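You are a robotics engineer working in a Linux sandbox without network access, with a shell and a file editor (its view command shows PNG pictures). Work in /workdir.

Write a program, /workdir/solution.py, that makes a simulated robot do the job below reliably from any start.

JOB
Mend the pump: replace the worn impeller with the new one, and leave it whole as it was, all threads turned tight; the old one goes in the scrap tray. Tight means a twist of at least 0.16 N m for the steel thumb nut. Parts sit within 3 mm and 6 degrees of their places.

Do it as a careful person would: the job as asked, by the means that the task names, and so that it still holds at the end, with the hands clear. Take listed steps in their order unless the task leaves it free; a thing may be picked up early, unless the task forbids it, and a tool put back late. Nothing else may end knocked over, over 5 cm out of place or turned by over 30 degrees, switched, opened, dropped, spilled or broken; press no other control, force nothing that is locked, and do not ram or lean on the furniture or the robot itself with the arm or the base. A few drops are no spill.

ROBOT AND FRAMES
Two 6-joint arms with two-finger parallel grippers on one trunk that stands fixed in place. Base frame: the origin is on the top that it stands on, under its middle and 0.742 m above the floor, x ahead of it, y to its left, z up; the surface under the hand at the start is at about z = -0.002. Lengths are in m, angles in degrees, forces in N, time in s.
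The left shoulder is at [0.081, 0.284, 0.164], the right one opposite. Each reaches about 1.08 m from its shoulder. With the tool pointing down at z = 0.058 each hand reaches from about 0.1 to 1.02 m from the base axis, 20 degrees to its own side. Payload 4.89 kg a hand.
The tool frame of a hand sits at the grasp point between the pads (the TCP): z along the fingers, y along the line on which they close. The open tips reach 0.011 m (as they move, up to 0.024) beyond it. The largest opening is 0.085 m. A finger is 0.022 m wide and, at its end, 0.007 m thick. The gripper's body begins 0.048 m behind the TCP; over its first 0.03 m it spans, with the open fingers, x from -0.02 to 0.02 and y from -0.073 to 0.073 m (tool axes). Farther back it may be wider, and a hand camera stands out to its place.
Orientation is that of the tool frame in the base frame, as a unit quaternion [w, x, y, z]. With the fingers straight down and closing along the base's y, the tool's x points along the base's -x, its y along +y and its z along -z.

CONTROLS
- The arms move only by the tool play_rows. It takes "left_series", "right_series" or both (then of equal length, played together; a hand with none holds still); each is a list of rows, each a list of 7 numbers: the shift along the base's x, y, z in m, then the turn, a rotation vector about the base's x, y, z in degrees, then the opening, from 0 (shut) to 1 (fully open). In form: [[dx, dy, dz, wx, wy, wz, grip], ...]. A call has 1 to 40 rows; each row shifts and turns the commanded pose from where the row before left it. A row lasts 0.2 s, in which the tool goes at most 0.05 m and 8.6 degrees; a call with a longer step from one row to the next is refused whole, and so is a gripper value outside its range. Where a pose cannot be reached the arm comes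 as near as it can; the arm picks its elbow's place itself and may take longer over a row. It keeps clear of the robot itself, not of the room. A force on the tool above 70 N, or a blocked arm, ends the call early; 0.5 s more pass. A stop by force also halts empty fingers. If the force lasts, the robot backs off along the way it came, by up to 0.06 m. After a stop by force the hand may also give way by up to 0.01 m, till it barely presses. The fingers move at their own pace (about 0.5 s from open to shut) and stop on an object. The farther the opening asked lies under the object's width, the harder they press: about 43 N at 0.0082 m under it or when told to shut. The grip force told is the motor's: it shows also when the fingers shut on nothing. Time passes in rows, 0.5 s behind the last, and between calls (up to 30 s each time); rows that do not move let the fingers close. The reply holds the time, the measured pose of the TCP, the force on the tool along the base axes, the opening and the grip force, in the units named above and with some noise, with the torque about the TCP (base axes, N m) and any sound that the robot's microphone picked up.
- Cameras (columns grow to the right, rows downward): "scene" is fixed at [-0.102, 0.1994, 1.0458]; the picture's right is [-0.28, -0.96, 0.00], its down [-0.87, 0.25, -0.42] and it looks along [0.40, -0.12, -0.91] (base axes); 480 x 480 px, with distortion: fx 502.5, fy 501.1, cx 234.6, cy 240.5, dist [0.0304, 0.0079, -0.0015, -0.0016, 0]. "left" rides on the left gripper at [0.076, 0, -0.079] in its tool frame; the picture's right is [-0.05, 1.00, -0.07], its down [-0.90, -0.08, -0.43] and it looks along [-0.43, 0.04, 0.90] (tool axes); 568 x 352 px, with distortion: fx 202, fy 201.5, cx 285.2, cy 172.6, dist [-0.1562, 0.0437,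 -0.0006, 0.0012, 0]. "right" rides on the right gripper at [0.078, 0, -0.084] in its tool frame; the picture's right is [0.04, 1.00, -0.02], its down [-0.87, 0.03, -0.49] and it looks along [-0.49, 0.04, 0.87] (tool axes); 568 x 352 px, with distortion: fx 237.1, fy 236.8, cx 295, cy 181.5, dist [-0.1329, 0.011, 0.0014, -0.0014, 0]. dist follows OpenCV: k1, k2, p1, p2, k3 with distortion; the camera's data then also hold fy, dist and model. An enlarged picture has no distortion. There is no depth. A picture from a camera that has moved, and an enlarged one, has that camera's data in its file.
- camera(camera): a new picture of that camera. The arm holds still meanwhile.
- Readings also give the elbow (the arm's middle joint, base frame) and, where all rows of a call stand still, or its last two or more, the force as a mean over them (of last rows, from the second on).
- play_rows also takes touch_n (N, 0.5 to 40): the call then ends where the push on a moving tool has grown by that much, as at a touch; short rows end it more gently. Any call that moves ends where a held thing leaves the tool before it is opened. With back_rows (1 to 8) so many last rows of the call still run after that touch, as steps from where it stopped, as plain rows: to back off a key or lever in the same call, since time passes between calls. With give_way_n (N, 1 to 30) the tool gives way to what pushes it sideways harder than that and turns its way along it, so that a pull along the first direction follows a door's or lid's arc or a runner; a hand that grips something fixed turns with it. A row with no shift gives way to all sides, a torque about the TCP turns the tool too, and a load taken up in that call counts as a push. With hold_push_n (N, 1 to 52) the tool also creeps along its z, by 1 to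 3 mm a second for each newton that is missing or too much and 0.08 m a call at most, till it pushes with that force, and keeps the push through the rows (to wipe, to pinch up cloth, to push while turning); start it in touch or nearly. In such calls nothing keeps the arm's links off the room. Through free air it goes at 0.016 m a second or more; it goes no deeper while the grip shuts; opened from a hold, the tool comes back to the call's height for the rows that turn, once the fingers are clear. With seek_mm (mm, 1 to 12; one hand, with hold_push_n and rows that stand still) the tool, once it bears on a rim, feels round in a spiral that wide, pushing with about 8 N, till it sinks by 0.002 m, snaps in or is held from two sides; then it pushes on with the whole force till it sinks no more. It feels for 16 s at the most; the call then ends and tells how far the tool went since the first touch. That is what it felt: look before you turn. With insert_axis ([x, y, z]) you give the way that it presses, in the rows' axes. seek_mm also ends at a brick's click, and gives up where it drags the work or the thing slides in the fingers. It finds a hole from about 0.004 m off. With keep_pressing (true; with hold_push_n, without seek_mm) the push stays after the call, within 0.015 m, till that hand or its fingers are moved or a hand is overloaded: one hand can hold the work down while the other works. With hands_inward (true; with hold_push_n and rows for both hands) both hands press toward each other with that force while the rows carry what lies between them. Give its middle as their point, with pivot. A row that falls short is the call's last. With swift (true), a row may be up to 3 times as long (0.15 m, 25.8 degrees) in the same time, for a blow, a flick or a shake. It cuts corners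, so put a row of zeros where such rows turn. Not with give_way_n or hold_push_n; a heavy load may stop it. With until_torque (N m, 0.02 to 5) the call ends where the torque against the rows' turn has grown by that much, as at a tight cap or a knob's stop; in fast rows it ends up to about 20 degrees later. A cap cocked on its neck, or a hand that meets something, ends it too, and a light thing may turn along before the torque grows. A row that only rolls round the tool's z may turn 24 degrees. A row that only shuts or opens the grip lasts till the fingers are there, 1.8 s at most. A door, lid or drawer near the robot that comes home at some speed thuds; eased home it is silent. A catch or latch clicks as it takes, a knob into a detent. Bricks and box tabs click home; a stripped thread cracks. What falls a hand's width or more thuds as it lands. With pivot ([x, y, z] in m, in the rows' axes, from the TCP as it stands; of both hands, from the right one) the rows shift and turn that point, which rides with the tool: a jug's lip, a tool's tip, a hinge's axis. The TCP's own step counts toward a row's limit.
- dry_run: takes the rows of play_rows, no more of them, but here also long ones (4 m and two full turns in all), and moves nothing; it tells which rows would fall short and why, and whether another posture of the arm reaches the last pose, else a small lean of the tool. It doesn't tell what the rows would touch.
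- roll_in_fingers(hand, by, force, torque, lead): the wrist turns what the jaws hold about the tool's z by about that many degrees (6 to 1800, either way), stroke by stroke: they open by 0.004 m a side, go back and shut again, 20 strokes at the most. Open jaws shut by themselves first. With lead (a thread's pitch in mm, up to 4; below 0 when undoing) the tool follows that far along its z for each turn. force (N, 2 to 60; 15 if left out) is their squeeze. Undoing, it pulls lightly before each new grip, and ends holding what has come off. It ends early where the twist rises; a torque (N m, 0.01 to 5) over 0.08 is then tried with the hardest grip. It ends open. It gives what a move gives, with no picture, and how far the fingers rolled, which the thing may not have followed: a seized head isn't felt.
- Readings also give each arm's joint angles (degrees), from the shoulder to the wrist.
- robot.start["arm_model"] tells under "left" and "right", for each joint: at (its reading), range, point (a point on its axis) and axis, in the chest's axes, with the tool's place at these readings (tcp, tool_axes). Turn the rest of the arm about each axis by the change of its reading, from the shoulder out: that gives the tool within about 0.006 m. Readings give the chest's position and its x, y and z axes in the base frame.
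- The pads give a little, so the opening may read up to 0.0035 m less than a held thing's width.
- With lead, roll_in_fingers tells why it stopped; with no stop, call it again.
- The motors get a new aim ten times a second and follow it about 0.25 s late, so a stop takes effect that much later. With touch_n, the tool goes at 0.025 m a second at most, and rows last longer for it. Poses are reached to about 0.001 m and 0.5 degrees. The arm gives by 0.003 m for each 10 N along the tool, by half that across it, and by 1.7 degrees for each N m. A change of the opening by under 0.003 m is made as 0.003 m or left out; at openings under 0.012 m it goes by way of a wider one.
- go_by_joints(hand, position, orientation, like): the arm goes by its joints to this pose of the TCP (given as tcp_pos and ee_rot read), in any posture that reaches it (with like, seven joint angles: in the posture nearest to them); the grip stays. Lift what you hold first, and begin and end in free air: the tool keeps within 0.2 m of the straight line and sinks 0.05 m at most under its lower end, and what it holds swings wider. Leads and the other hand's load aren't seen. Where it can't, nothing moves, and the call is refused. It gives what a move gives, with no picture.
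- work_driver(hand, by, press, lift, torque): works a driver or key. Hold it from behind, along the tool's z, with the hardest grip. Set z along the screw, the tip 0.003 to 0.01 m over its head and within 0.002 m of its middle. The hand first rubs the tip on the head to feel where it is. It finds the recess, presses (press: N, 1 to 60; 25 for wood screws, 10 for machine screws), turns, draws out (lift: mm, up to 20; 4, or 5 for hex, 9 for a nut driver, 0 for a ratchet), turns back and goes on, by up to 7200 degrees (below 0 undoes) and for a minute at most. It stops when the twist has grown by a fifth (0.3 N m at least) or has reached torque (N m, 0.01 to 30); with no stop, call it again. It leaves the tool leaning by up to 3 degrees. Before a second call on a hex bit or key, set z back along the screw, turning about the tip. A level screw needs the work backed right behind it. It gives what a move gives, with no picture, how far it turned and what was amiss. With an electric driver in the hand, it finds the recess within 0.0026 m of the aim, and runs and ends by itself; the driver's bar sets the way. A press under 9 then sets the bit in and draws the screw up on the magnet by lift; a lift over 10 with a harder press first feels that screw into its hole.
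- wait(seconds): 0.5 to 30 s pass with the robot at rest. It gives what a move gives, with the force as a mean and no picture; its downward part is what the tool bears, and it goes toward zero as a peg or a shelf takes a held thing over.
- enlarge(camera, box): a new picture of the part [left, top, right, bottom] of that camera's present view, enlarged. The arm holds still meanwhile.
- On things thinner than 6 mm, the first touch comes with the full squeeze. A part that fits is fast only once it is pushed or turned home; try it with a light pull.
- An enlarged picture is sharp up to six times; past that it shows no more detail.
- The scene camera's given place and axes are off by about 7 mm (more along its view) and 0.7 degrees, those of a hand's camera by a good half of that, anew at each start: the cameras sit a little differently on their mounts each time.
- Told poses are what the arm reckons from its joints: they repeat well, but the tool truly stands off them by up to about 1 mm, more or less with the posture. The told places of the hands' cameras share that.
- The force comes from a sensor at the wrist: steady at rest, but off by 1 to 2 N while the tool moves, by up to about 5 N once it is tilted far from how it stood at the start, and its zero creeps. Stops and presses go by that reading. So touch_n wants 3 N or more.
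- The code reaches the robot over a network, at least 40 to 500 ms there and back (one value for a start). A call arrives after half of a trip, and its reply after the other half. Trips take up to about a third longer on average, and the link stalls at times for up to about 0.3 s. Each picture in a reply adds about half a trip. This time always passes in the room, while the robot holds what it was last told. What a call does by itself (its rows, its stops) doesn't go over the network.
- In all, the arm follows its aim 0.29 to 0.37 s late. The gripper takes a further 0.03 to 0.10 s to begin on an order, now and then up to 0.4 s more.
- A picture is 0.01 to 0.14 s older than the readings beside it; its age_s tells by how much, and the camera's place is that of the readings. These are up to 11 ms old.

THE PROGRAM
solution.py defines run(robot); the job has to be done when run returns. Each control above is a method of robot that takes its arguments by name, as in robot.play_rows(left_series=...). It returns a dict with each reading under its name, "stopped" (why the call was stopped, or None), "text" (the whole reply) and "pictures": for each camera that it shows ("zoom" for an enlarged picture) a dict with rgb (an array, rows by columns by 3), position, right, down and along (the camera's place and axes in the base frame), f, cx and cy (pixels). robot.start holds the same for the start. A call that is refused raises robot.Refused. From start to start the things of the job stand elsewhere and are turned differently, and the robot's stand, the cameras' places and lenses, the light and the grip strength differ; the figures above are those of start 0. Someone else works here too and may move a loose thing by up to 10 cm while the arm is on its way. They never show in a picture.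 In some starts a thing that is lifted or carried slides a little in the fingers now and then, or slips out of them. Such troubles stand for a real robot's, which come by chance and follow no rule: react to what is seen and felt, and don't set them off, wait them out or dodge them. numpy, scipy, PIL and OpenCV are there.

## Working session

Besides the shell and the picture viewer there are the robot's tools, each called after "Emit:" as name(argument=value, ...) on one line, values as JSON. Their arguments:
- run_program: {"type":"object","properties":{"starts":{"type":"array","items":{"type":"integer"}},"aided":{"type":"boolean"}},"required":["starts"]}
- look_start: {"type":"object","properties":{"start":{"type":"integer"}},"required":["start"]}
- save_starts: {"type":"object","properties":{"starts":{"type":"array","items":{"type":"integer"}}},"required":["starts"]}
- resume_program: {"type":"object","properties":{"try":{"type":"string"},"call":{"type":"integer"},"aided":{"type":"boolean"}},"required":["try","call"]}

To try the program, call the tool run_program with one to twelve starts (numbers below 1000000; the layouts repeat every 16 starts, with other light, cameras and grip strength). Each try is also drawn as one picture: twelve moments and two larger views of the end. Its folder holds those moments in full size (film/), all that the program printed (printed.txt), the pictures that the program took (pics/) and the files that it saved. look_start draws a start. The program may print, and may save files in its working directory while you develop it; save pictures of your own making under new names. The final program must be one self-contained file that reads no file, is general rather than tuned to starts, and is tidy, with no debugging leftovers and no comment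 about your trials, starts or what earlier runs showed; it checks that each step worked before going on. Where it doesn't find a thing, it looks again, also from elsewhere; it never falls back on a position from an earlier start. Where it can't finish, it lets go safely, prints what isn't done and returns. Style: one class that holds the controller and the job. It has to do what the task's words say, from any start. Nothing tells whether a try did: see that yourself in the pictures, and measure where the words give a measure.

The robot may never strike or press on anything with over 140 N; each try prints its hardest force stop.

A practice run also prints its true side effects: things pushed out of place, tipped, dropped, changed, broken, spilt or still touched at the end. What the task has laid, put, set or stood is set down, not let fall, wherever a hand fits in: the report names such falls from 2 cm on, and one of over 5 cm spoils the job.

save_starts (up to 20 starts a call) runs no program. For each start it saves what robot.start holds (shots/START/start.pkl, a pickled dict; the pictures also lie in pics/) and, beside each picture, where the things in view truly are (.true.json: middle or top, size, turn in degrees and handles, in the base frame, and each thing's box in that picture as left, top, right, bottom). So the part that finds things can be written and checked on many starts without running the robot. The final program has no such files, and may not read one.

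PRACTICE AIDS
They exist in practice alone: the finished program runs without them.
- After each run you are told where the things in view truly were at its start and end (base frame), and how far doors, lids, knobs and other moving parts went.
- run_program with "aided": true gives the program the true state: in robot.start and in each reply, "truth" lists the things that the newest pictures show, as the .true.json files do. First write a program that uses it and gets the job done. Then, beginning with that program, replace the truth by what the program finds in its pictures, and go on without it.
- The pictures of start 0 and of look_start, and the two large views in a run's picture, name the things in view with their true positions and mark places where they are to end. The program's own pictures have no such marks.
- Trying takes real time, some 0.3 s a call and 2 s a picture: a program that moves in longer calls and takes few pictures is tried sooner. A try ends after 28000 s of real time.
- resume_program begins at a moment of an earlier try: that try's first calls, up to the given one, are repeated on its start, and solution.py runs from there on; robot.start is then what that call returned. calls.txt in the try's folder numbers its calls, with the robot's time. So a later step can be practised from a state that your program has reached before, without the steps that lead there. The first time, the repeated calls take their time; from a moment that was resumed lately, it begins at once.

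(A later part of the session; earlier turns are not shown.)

View /workdir/my/m.png

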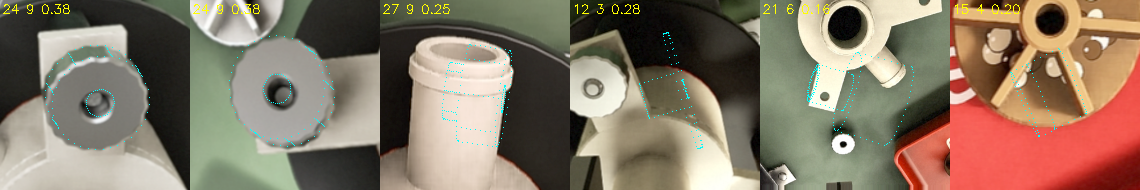

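```bash
cd /workdir; wc -l my/sol.py; sed -n 1,520p my/sol.py
```

```text
1521 my/sol.py
"""Mends the drain pump: strips it, swaps the impeller and builds it up again.

A pose is [x, y, z, yaw, lean x, lean y]: the TCP in m, the bearing of the tool's x axis (the
camera's side) and a level rotation vector that leans the tool out of the vertical, in degrees.
The sizes of the pump's parts are nominal, and are scaled by the measured circle of its studs.
"""
from contextlib import suppress
from functools import lru_cache
from itertools import islice
from types import SimpleNamespace

import cv2
import numpy as np
from scipy import ndimage, optimize
from scipy.spatial.transform import Rotation

UP = np.array([0.0, 0.0, 1.0])
SIDE = {"left": 1, "right": -1}
OTHER = {"left": "right", "right": "left"}
WIDEST = 0.085
FINGER_GAP = 0.005
ELBOW_OVERHANG = 0.08
NODS = (0, 10, -10, 20, -20, 35, -35)
MOST_NOD = 55
GIVE_PER_N = np.array([0.00012, 0.00012, 0.00027])

STUD_CIRCLE = 0.055
STUD_TOP = 0.1275
SHAFT_TOP = 0.099
FLANGE_TOP = 0.072
EAR_DEPTH = 0.0298
EAR_THICKNESS = 0.005
EAR_HOLE = [(0.0033, 0, 0)]
VANE_DEPTH = 0.002
THREAD_PITCH_MM = 0.8
THREAD_LENGTH = 0.0043
TIGHT_NM = 0.24
PRESS_N = 49
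SEAT_SLACK = 0.0026
TRAY_HALF = np.array([0.065, 0.055])
TRAY_RIM = 0.03
TRAY_FLOOR = 0.004

# width: where it is gripped; depth: of the fingertips under its top; seat: its top over the bench when
# fitted; flats: angle between two ways to grip it; rings: edges of its top face as (radius, side on
# which the face ends, number of knurls); body: cylinders as (radius, from, to), measured down from its
# top; circles: its other round edges as (radius, distance from its top).
SHAPES = {
    "nut": dict(radius=0.012, height=0.0138, width=0.0228, depth=0.0105, seat=0.1283, flats=20,
                rings=[(0.00405, -1, 0), (0.011, 1, 18)], body=[(0.0115, 0, 0.0095), (0.0067, 0.0095, 0.0136)],
                circles=[(0.0033, 0), (0.0034, 0.0136)]),
    "housing": dict(radius=0.068, height=0.074, width=0.0306, depth=0.024, seat=0.1435, flats=120,
                    rings=[(0.012, 0, 0)], body=[(0.0155, 0, 0.03), (0.033, 0.03, 0.074)],
                    circles=[(0.012, 0), (0.03, 0.074)]),
    "cap": dict(radius=0.008, height=0.0138, width=0.0155, depth=0.0105, seat=0.1045, flats=30,
                rings=[(0.0077, 1, 0)], body=[(0.0079, 0.0019, 0.0138)],
                circles=[(0.0079, 0.0058), (0.0036, 0.0138)]),
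    "impeller": dict(radius=0.0225, height=0.016, width=0.0442, depth=0.0122, seat=0.0905, flats=60,
                     rings=[(0.0033, 0, 0), (0.00675, 0, 0)], body=[(0.00675, 0, 0.014), (0.0225, 0.014, 0.016)],
                     circles=[(0.0033, 0), (0.0037, 0.016)]),
}

CELL = 0.003
CELLS = np.stack(np.meshgrid(np.arange(-0.15, 0.7, CELL), np.arange(-0.66, 0.66, CELL), indexing="ij"), -1)

# Where the camera stands and what it looks at in a survey; y counts toward the hand's own side.
SURVEY = [((0.34, 0.33), (0.30, 0.48)), ((0.30, 0.27), (0.22, 0.25)), ((0.17, 0.17), (0.20, 0.15)),
          ((0.32, 0.10), (0.25, 0.02)), ((0.17, 0.00), (0.20, -0.08)), ((0.32, -0.05), (0.25, -0.16)),
          ((0.20, -0.07), (0.22, -0.32)), ((0.30, -0.12), (0.30, -0.46))]


# ---------------------------------------------------------------- geometry

def bearing(angle):
    """Level unit vectors at the given angles."""
    angle = np.radians(angle)
    return np.stack([np.cos(angle), np.sin(angle), 0 * angle], -1)


def angle_of(vector):
    return np.degrees(np.arctan2(vector[1], vector[0]))


def wrap(angle, period=360):
    return (angle + period / 2) % period - period / 2


def apart(a, b):
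    """Level distance between points."""
    return np.linalg.norm(np.asarray(a)[..., :2] - np.asarray(b)[..., :2], axis=-1)


def unit(vector):
    return vector / np.linalg.norm(vector)


def frame_along(way):
    """Three axes, as rows, of which the last points the given way."""
    first = unit(np.cross(way, [0.61, 0.79, 0.05]))
    return np.array([first, np.cross(unit(way), first), unit(way)])


def pose_at(point, yaw, nod=0.0):
    """A pose whose fingers swing toward the camera's side by nod."""
    return np.array([*point, yaw, *(nod * bearing(yaw - 90)[:2])], float)


def shifted(pose, shift):
    return pose + np.r_[shift, 0, 0, 0]


def at_height(place, z):
    return np.r_[place[:2], z, place[3:]]


def axes_of(pose):
    upright = np.column_stack([bearing(pose[3]), bearing(pose[3] - 90), -UP])
    return Rotation.from_rotvec([pose[4], pose[5], 0], degrees=True).as_matrix() @ upright


def tip_reach(opening):
    """How far the fingertips stand beyond the TCP."""
    return np.sqrt(0.057 ** 2 - (opening / 2 - 0.0062) ** 2) - 0.033


def arm_joints(pose, base, side):
    """The three joints of the wrist and the elbow, when the tool of the arm that stands at base has a pose."""
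    upper_arm, forearm, wrist_link, sideways = 0.425, 0.392, 0.1, 0.133
    shoulder, along = at_height(base, 0.164), axes_of(pose)[:, 2]
    last = pose[:3] - 0.242 * along
    level = np.sqrt(max(apart(last, shoulder) ** 2 - sideways ** 2, 1e-6))
    ahead = bearing(angle_of(last - shoulder) + side * angle_of([level, sideways]))
    leftward = np.cross(UP, ahead)
    middle = last + wrist_link * unit(np.cross(leftward, along))
    first = middle + side * 0.127 * leftward
    span = np.linalg.norm(first - shoulder)
    bend = np.arccos(np.clip((upper_arm ** 2 + span ** 2 - forearm ** 2) / (2 * upper_arm * span), -1, 1))
    lift = np.arctan2((first - shoulder) @ UP, (first - shoulder) @ ahead) + bend
    return np.array([last, middle, first, shoulder + upper_arm * (np.cos(lift) * ahead + np.sin(lift) * UP)])


@lru_cache(maxsize=None)
def hand_points(opening):
    """Points on the underside of the gripper and its camera, in the tool's frame."""
    inner, tip = opening / 2, tip_reach(opening)
    knuckle = 0.065 + 0.1 * opening
    # x from, x to, |y| from, |y| to, z
    slabs = [(-0.011, 0.011, inner, inner + 0.008, tip), (-0.011, 0.011, inner, inner + 0.014, tip - 0.006),
             (-0.014, 0.014, inner, inner + 0.02, tip - 0.037), (-0.014, 0.014, inner, inner + 0.035, tip - 0.042),
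             (-0.02, 0.02, 0, inner + 0.014, tip - 0.056), (-0.02, 0.02, 0, 0.043, -0.048),
             (-0.009, 0.009, 0.03, (inner + 0.035 + knuckle) / 2, tip - 0.047), (-0.009, 0.009, 0.04, knuckle, -0.04),
             (-0.055, -0.029, 0, 0.019, -0.084), (0.062, 0.108, 0, 0.025, -0.074), (0.03, 0.062, 0, 0.012, -0.1),
             (-0.038, 0.038, 0, 0.014, -0.1), (-0.028, 0.028, 0, 0.028, -0.1)]
    return np.array([(x, side * y, z) for x0, x1, y0, y1, z in slabs for side in (-1, 1)
                     for x in np.linspace(x0, x1, 2 + int((x1 - x0) / 0.008))
                     for y in np.linspace(y0, y1, 2 + int((y1 - y0) / 0.008))])


def arm_points(joints):
    """Points on the underside of the wrist and the forearm."""
    ring = bearing(np.arange(0, 360, 45.0))
    bowl = 0.06 * np.vstack([ring, 0.7 * (ring - UP), -UP])
    return (np.linspace(joints[:-1], joints[1:], 4, endpoint=False).reshape(-1, 1, 3) + bowl).reshape(-1, 3)


def cells_at(z):
    return np.dstack([CELLS, np.full(CELLS.shape[:2], z)])


def read_map(chart, points):
    index = np.round((np.asarray(points)[..., :2] - CELLS[0, 0]) / CELL).astype(int)
    index = np.clip(index, 0, np.array(chart.shape) - 1)
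    return chart[index[..., 0], index[..., 1]]


def disc(radius):
    return cv2.getStructuringElement(cv2.MORPH_ELLIPSE, (2 * int(round(radius)) + 1,) * 2)


def outside_tray(points, centre, yaw):
    """How far points lie outside the tray's outline; below zero inside it."""
    offset = np.asarray(points)[..., :2] - centre[:2]
    return (np.abs(offset @ bearing(np.array([yaw, yaw + 90]))[:, :2].T) - TRAY_HALF).max(-1)


def meeting_point(rays):
    """The point nearest to rays given as (eye, point on the ray)."""
    left, right = np.zeros((3, 3)), np.zeros(3)
    for eye, point in rays:
        way = point - eye
        across = (np.eye(3) - np.outer(way, way) / (way @ way)) / (way @ way)
        left, right = left + across, right + across @ eye
    return np.linalg.solve(left, right)


# ---------------------------------------------------------------- pictures

def camera_axes(picture):
    return np.column_stack([picture["right"], picture["down"], picture["along"]])


def seen_from(picture, position, axes):
    return dict(picture, position=position, right=axes[:, 0], down=axes[:, 1], along=axes[:, 2])


def in_frame(picture, origin, axes):
    """The picture with its camera's place given in another frame."""
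    return seen_from(picture, axes.T @ (picture["position"] - origin), axes.T @ camera_axes(picture))


def remounted(picture, error):
    """The picture with its camera shifted and turned, in its own axes, by a mounting error."""
    axes = camera_axes(picture)
    return seen_from(picture, picture["position"] + axes @ error[:3],
                     axes @ Rotation.from_rotvec(error[3:]).as_matrix())


def project(picture, points):
    """Pixels of points; those that the lens cannot show land far outside the picture."""
    local = (np.asarray(points, float) - picture["position"]) @ camera_axes(picture)
    depth = np.maximum(local[..., 2], 1e-6)
    x, y = local[..., 0] / depth, local[..., 1] / depth
    k1, k2, p1, p2, k3 = picture.get("dist", np.zeros(5))
    r2 = np.minimum(x * x + y * y, 1.7)
    gain = 1 + r2 * (k1 + r2 * (k2 + r2 * k3))
    x, y = np.clip(x, -9, 9), np.clip(y, -9, 9)
    u = x * gain + 2 * p1 * x * y + p2 * (r2 + 2 * x * x)
    v = y * gain + 2 * p2 * x * y + p1 * (r2 + 2 * y * y)
    return np.stack([picture["cx"] + picture["f"] * u, picture["cy"] + picture.get("fy", picture["f"]) * v], -1)


def sample(image, picture, points, border=cv2.BORDER_CONSTANT):
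    pixels = project(picture, points).astype(np.float32)
    return cv2.remap(np.float32(image), pixels[..., 0], pixels[..., 1], cv2.INTER_LINEAR, borderMode=border)


def in_view(picture, points, margin=0):
    pixels = project(picture, points)
    return ((pixels >= margin) & (pixels <= np.array(picture["rgb"].shape[1::-1]) - 1 - margin)).all(-1)


def pixel_size(picture, point):
    return float((point - picture["position"]) @ picture["along"] / picture["f"])


def level_grid(centre, half, step):
    ticks = np.arange(-np.ceil(half / step), np.ceil(half / step) + 1) * step
    x, y = np.meshgrid(ticks, ticks, indexing="ij")
    return np.dstack([x, y, 0 * x]) + centre


def correlate(image, kernel):
    return cv2.filter2D(np.float32(image), -1, np.float32(kernel), borderType=cv2.BORDER_CONSTANT)


def log_colours(picture):
    return np.log(cv2.GaussianBlur(np.float32(picture["rgb"]), (0, 0), 1.2) + 6)


def tones(picture, blur):
    return cv2.GaussianBlur(np.sqrt(np.float32(picture["rgb"]) + 8), (0, 0), blur)


def redness(picture):
    colours = log_colours(picture)
    return np.clip(1.5 * (colours[..., 0] - colours[..., 1] - 0.3), 0, 1)


def bench_masks(pictures):
    """For each picture, the pixels that show the bare green bench."""
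    green = np.float32([-0.7, 1, -0.3])
    middle = level_grid([0.24, 0, 0], 0.45, 0.008)[40:-40]
    tints = []
    for picture in pictures:
        colours = log_colours(picture)
        probes = sample(colours, picture, middle)[in_view(picture, middle)]
        order = np.argsort(probes @ green)
        tints.append(colours - np.median(probes[order[int(0.6 * len(order)):]], 0))
    greys = np.concatenate([tint[tint[..., 1] > -0.3] @ green for tint in tints])
    grey = np.median(np.append(greys[(greys < -0.11) & (greys > -0.4)], -0.2))
    masks = []
    for tint in tints:
        paleness = tint @ green / grey
        possible = (tint[..., 1] > -1.3) & (tint[..., 1] - tint[..., 2] > -0.25)
        smooth = ndimage.gaussian_gradient_magnitude(tint[..., 1], 1) < 0.025
        sure = ndimage.binary_opening(possible & (paleness < 0.45), iterations=2)
        likely = ndimage.binary_opening(possible & smooth & (paleness < 0.7), iterations=2)
        masks.append(ndimage.binary_propagation(sure, mask=sure | likely))
    return masks


def find_tray(pictures, z):
    """Score, middle and yaw of the red tray whose rim is at height z."""
    cells = cells_at(z)
    count = sum(in_view(picture, cells) for picture in pictures)
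    red = sum(sample(redness(picture), picture, cells) for picture in pictures) / np.maximum(count, 1)
    patch = level_grid(np.zeros(3), 0.11, CELL)
    best = (-1.0, None, 0)
    for yaw in range(0, 180, 5):
        outside = outside_tray(patch, np.zeros(2), yaw)
        inner, outer = (outside < 0) & (outside > -0.025), (outside > 0) & (outside < 0.015)
        score = correlate(red, inner / inner.sum() - outer / outer.sum())
        at = np.unravel_index(score.argmax(), score.shape)
        if score[at] > best[0]:
            best = (score[at], cells[at], yaw)
    return best


def edge_field(picture, centre, half, step):
    """Edges on a level patch, as complex numbers of at most unit size at twice the gradient's angle."""
    grid = level_grid(centre, half, step)
    image = tones(picture, max(0.7, 0.6 * step / pixel_size(picture, centre)))
    patch = sample(image, picture, grid, cv2.BORDER_REPLICATE)
    doubled = (((cv2.Scharr(patch, -1, 0, 1) + 1j * cv2.Scharr(patch, -1, 1, 0)) / 32) ** 2).mean(2)
    return grid, doubled / (np.abs(doubled) + 0.15 ** 2)


def ring_score(field, radius):
    """For each place of an edge field, how much of a circle is seen around it."""
    ticks = np.arange(-int(radius + 4), int(radius + 4) + 1.0)
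    offset = ticks[:, None] + 1j * ticks
    weight = np.exp(-0.5 * ((np.abs(offset) - radius) / 0.8) ** 2)
    kernel = weight / weight.sum() * np.exp(2j * np.angle(offset))
    return correlate(field.real, kernel.real) + correlate(field.imag, kernel.imag)


def rings_score(field, radii):
    scores = [ring_score(field, radius) for radius in radii]
    return (np.mean(scores, 0) + np.min(scores, 0)) / 2


def find_face(picture, guess, rings, scale, reach, spread=0.04):
    """Finds a level face with the given rings within reach of a guess, at the height of the guess."""
    radii = scale * np.array([ring[0] for ring in rings])
    step = max(min(radii.min() / 14, 0.0003), 0.8 * pixel_size(picture, guess))
    grid, field = edge_field(picture, guess, reach + 1.3 * radii.max(), step)
    best = (-1.0, guess, 1.0)
    for size in 1 + np.linspace(-spread, spread, 1 + 2 * int(np.ceil(spread * radii.max() / step))):
        score = np.where(apart(grid, guess) <= reach, rings_score(field, radii * size / step), -1)
        at = np.unravel_index(score.argmax(), score.shape)
        if score[at] > best[0]:
            best = (score[at], grid[at], size)
    centre, fitted, fit = fit_face(picture, best[1], rings, radii * best[2])
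    return SimpleNamespace(score=best[0], fit=fit, centre=centre, size=fitted.sum() / radii.sum(),
                           ray=(picture["position"], centre))


def fit_face(picture, centre, rings, radii):
    """Fits rings to the edges near them; gives their middle, their radii and the share that fits."""
    pixel = pixel_size(picture, centre)
    image = tones(picture, 0.7)
    angles = np.arange(0.0, 360.0, 2.0)
    outward = bearing(angles)
    for band in (0.0006 + 1.5 * pixel, 0.0004 + pixel):
        terms, offsets = [], []
        for k, (_, side, knurls) in enumerate(rings):
            along = (side or 1) * np.arange(-band - pixel, band + pixel, pixel / 4)
            points = centre + outward[:, None] * (radii[k] + along)[:, None]
            profile = sample(image, picture, points, cv2.BORDER_REPLICATE)
            slope = ndimage.gaussian_filter1d(profile, 2, axis=1, order=1, mode="nearest")
            slope = 4 * np.sqrt((slope ** 2).mean(2))
            floor = np.maximum(0.1, (0.2 if side else 0.95) * slope[:, 1:-1].max(1, keepdims=True))
            peak = (slope[:, 1:-1] >= slope[:, :-2]) & (slope[:, 1:-1] > slope[:, 2:]) & (slope[:, 1:-1] > floor)
            term = np.zeros((len(angles), 2 + 3 * len(rings)))
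            term[:, :2], term[:, 2 + 3 * k] = outward[:, :2], 1
            if knurls:
                term[:, 3 + 3 * k:5 + 3 * k] = bearing(knurls * angles)[:, :2]
            terms.append(term[peak.any(1)])
            offsets.append(along[1:-1][peak.argmax(1)][peak.any(1)])
        terms, offsets = np.vstack(terms), np.concatenate(offsets)
        weight = np.ones(len(offsets))
        for width in (band, band / 2, 1.5 * pixel, pixel, pixel):
            weighted = terms.T * weight ** 2
            change = np.linalg.solve(weighted @ terms + 0.5 * np.eye(len(weighted)), weighted @ offsets)
            weight = np.clip(1 - ((offsets - terms @ change) / max(width, 0.0002)) ** 2, 0, 1)
        centre, radii = centre + np.r_[change[:2], 0], radii + change[2::3]
    return centre, radii, weight.sum() / len(angles) / len(rings)


def read_field(field, offsets):
    """Values of a square patch at offsets from its middle, in cells."""
    index = np.moveaxis(offsets[..., :2], -1, 0) + (len(field) - 1) / 2
    return ndimage.map_coordinates(field, index, order=1)


def find_vanes(picture, top, scale):
    """Score and bearing of the six vanes of an impeller."""
    step = max(0.0002, 0.8 * pixel_size(picture, top))
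    _, field = edge_field(picture, top - UP * VANE_DEPTH * scale, 0.025 * scale, step)
    angles = np.arange(0.0, 360.0, 0.5)
    spokes = bearing(angles) * np.linspace(0.009, 0.021, 25)[:, None, None]
    flanks = [read_field(field, (spokes + side * 0.001 * bearing(angles + 90)) * scale / step) for side in (-1, 1)]
    score = -(np.mean(flanks, (0, 1)) * np.exp(-2j * np.radians(angles))).real.reshape(6, -1).mean(0)
    return score.max(), angles[score.argmax()]


def find_ears(picture, top, scale):
    """Score of the three holes of a loose housing, and the bearing of the one opposite its outlet."""
    step = max(0.0003, 0.8 * pixel_size(picture, top))
    _, field = edge_field(picture, top - UP * EAR_DEPTH * scale, 0.063 * scale, step)
    holes = ndimage.maximum_filter(ring_score(field, EAR_HOLE[0][0] * scale / step), int(0.003 / step) | 1)
    angles = np.arange(0.0, 360.0, 0.25)
    score = read_field(holes, bearing(angles) * STUD_CIRCLE * scale / step).reshape(3, -1).mean(0)
    score = ndimage.gaussian_filter1d(score, 4, mode="wrap")
    return score.max(), ear_opposite_outlet(picture, top, scale, angles[score.argmax()])


def ear_opposite_outlet(picture, top, scale, ear):
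    colours = log_colours(picture)
    deck = top + scale * (0.025 * bearing(np.arange(0, 360, 10.0)) - UP * EAR_DEPTH)
    plastic = np.median(sample(colours, picture, deck[None])[0], 0)
    ears = ear + np.array([0, 120, 240])
    pipes = top - scale * (bearing(ears)[:, None] * np.linspace(0.046, 0.058, 12)[:, None] + UP * 0.043)
    unlike = np.median(sample(colours, picture, pipes), 1) - plastic
    return wrap(ears[(np.abs(unlike[:, 1]) + 4 * np.abs(unlike[:, 0] - unlike[:, 1])).argmin()])


def find_nuts(picture, guess):
    """Score and rough places of three nuts that stand evenly round a middle near the guess."""
    step = max(0.0005, 0.8 * pixel_size(picture, guess))
    grid, field = edge_field(picture, guess, 0.1, step)
    middles = level_grid(np.zeros(3), 0.021, 0.0015).reshape(-1, 1, 1, 3)
    spokes = STUD_CIRCLE * bearing(np.arange(0, 360, 1.5).reshape(3, -1))
    best = (-1.0, None)
    for size in np.arange(0.82, 1.25, 0.025):
        nuts = rings_score(field, [ring[0] * size / step for ring in SHAPES["nut"]["rings"]])
        places = middles + spokes * size
        score = read_field(ndimage.maximum_filter(nuts, 3), places / step).mean(1)
        middle, turn = np.unravel_index(score.argmax(), score.shape)
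        if score.max() > best[0]:
            best = (score.max(), guess + places[middle, :, turn])
    return best


def outline(part, axis):
    """The edges that show of a part seen along z: their offsets from its middle, and weights for an edge field."""
    across = unit(np.cross(axis, UP) + 1e-9)
    frame = np.array([across, np.cross(axis, across), axis])
    circles = np.vstack([part.circles, part.body[:, :2], part.body[:, ::2]])
    spokes = bearing(np.arange(0, 360, 9.0))
    sides = spokes[::5 if part.kind == "nut" else 20]
    flanks = np.array([(x * radius, y * radius, -start - share * (end - start), (end - start) / part.height)
                       for radius, start, end in part.body for x, y, _ in sides for share in np.arange(1, 8) / 8])
    points = np.vstack([*(circles[:, :1, None] * spokes - circles[:, 1:, None] * UP), flanks[:, :3]])
    tangents = np.vstack([np.tile(np.cross(UP, spokes), (len(circles), 1)), flanks[:, 3:] * UP]) @ frame @ [1, 1j, 0]
    x, y, z = points.T[..., None] - frame[:, 2, None, None] * np.geomspace(0.0005, 2 * part.radius, 24)
    hidden = np.any([(x * x + y * y < (radius - 0.0002) ** 2) & (-z > start) & (-z < end)
                     for radius, start, end in part.body], (0, 2))
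    weights = (-tangents.conj() ** 2 / (np.abs(tangents) + 1e-9))[~hidden]
    offsets = (points[~hidden] + UP * part.height / 2) @ frame
    return offsets[:, :2], weights / np.sqrt(np.abs(weights).sum() * 20 * len(circles))


def colour_share(picture, part, middle):
    """How much of a part's middle has a colour that it may have: not the tray's red, and orange for the cap."""
    patch = level_grid(middle, 0.55 * part.span, part.span / 12)
    red, green, blue = np.log(sample(picture["rgb"], picture, patch) + 6).T
    return np.mean((red + blue < 2 * green + 0.35) & (red > blue + 0.7 if part.kind == "cap" else red < blue + 1.4))


def find_lying(pictures, part, places):
    """Score, middle and axis of a part that lies anyhow, with its middle near one of the places."""
    centre = places.mean(0)
    half = np.linalg.norm(places - centre, axis=1).max() + 1.6 * part.span
    coarse, fine = min(part.span / 14, 0.001), min(part.span / 25, 0.0005)
    margin = int(np.hypot(part.span, part.height / 2) / coarse) + 2

    def sharp_edges(picture, step):
        field = edge_field(picture, 0 * UP, half, step)[1]
        return field - 0.8 * ndimage.gaussian_filter(field, 3.5)

    def rough_scores(view, axis):
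        offsets, weights = outline(part, view.frame @ axis)
        kernel = np.zeros((2 * margin + 1,) * 2, complex)
        np.add.at(kernel, tuple(np.round(offsets.T / coarse).astype(int) + margin), weights)
        chart = correlate(view.coarse.real, kernel.real) - correlate(view.coarse.imag, kernel.imag)
        return read_field(cv2.dilate(chart, disc(1)), view.places)

    def score(view, x):
        middle = view.frame @ x[:3] * part.span
        offsets, weights = outline(part, view.frame @ unit(x[3:]))
        return (read_field(view.fine, (middle[:2] + offsets) / (1 + middle[2] / view.distance) / fine) @ weights).real

    def refined(x, effort):
        fit = optimize.minimize(lambda x: -np.mean([score(view, x) for view in views]), x, method="Nelder-Mead",
                                options=dict(initial_simplex=x + 0.1 * np.eye(7, 6), maxfev=effort))
        middle = centre + fit.x[:3] * part.span
        allowed = np.linalg.norm(places - middle, axis=1).min() < 0.004
        likeness = np.median([colour_share(picture, part, middle) for picture in pictures])
        return SimpleNamespace(x=fit.x, score=-fit.fun * allowed * likeness, middle=middle, axis=unit(fit.x[3:]))

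    views = []
    for picture in pictures:
        frame = frame_along(centre - picture["position"])
        facing, local = in_frame(picture, centre, frame.T), (places - centre) @ frame.T
        distance = -facing["position"][2]
        views.append(SimpleNamespace(frame=frame, distance=distance, fine=sharp_edges(facing, fine),
                                     coarse=ndimage.gaussian_filter(sharp_edges(facing, coarse), 0.7),
                                     places=local / (1 + local[:, 2:] / distance) / coarse))
    rise = np.linspace(-1, 1, 300)[:, None]
    axes = bearing(137.508 * np.arange(300)) * np.sqrt(1 - rise ** 2) + UP * rise
    scores = (sum(rough_scores(view, axis) for view in views) for axis in axes)
    merits, spots = map(np.array, zip(*((row.max(), (places[row.argmax()] - centre) / part.span) for row in scores)))
    fits = [refined(np.r_[spots[way], axes[way]], 70) for way in (0, -1)]
    for _ in range(8):
        way = merits.argmax()
        merits[np.abs(axes @ axes[way]) > 0.9] = -1
        fits += [refined(np.r_[spots[way], sign * axes[way]], 70) for sign in (1, -1)]
    fits.sort(key=lambda fit: fit.score)
    return max((refined(fit.x, 200) for fit in fits[-3:]), key=lambda fit: fit.score)


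def fit_mount(sightings, places):
    """The camera's mounting error and the places that best explain (index, picture, point) sightings."""
    index = np.array([sighting[0] for sighting in sightings])
    eyes = np.array([picture["position"] for _, picture, _ in sightings])
    axes = np.array([camera_axes(picture) for _, picture, _ in sightings])
    local = np.array([sighting[2] for sighting in sightings])

    def misfit(x):
```

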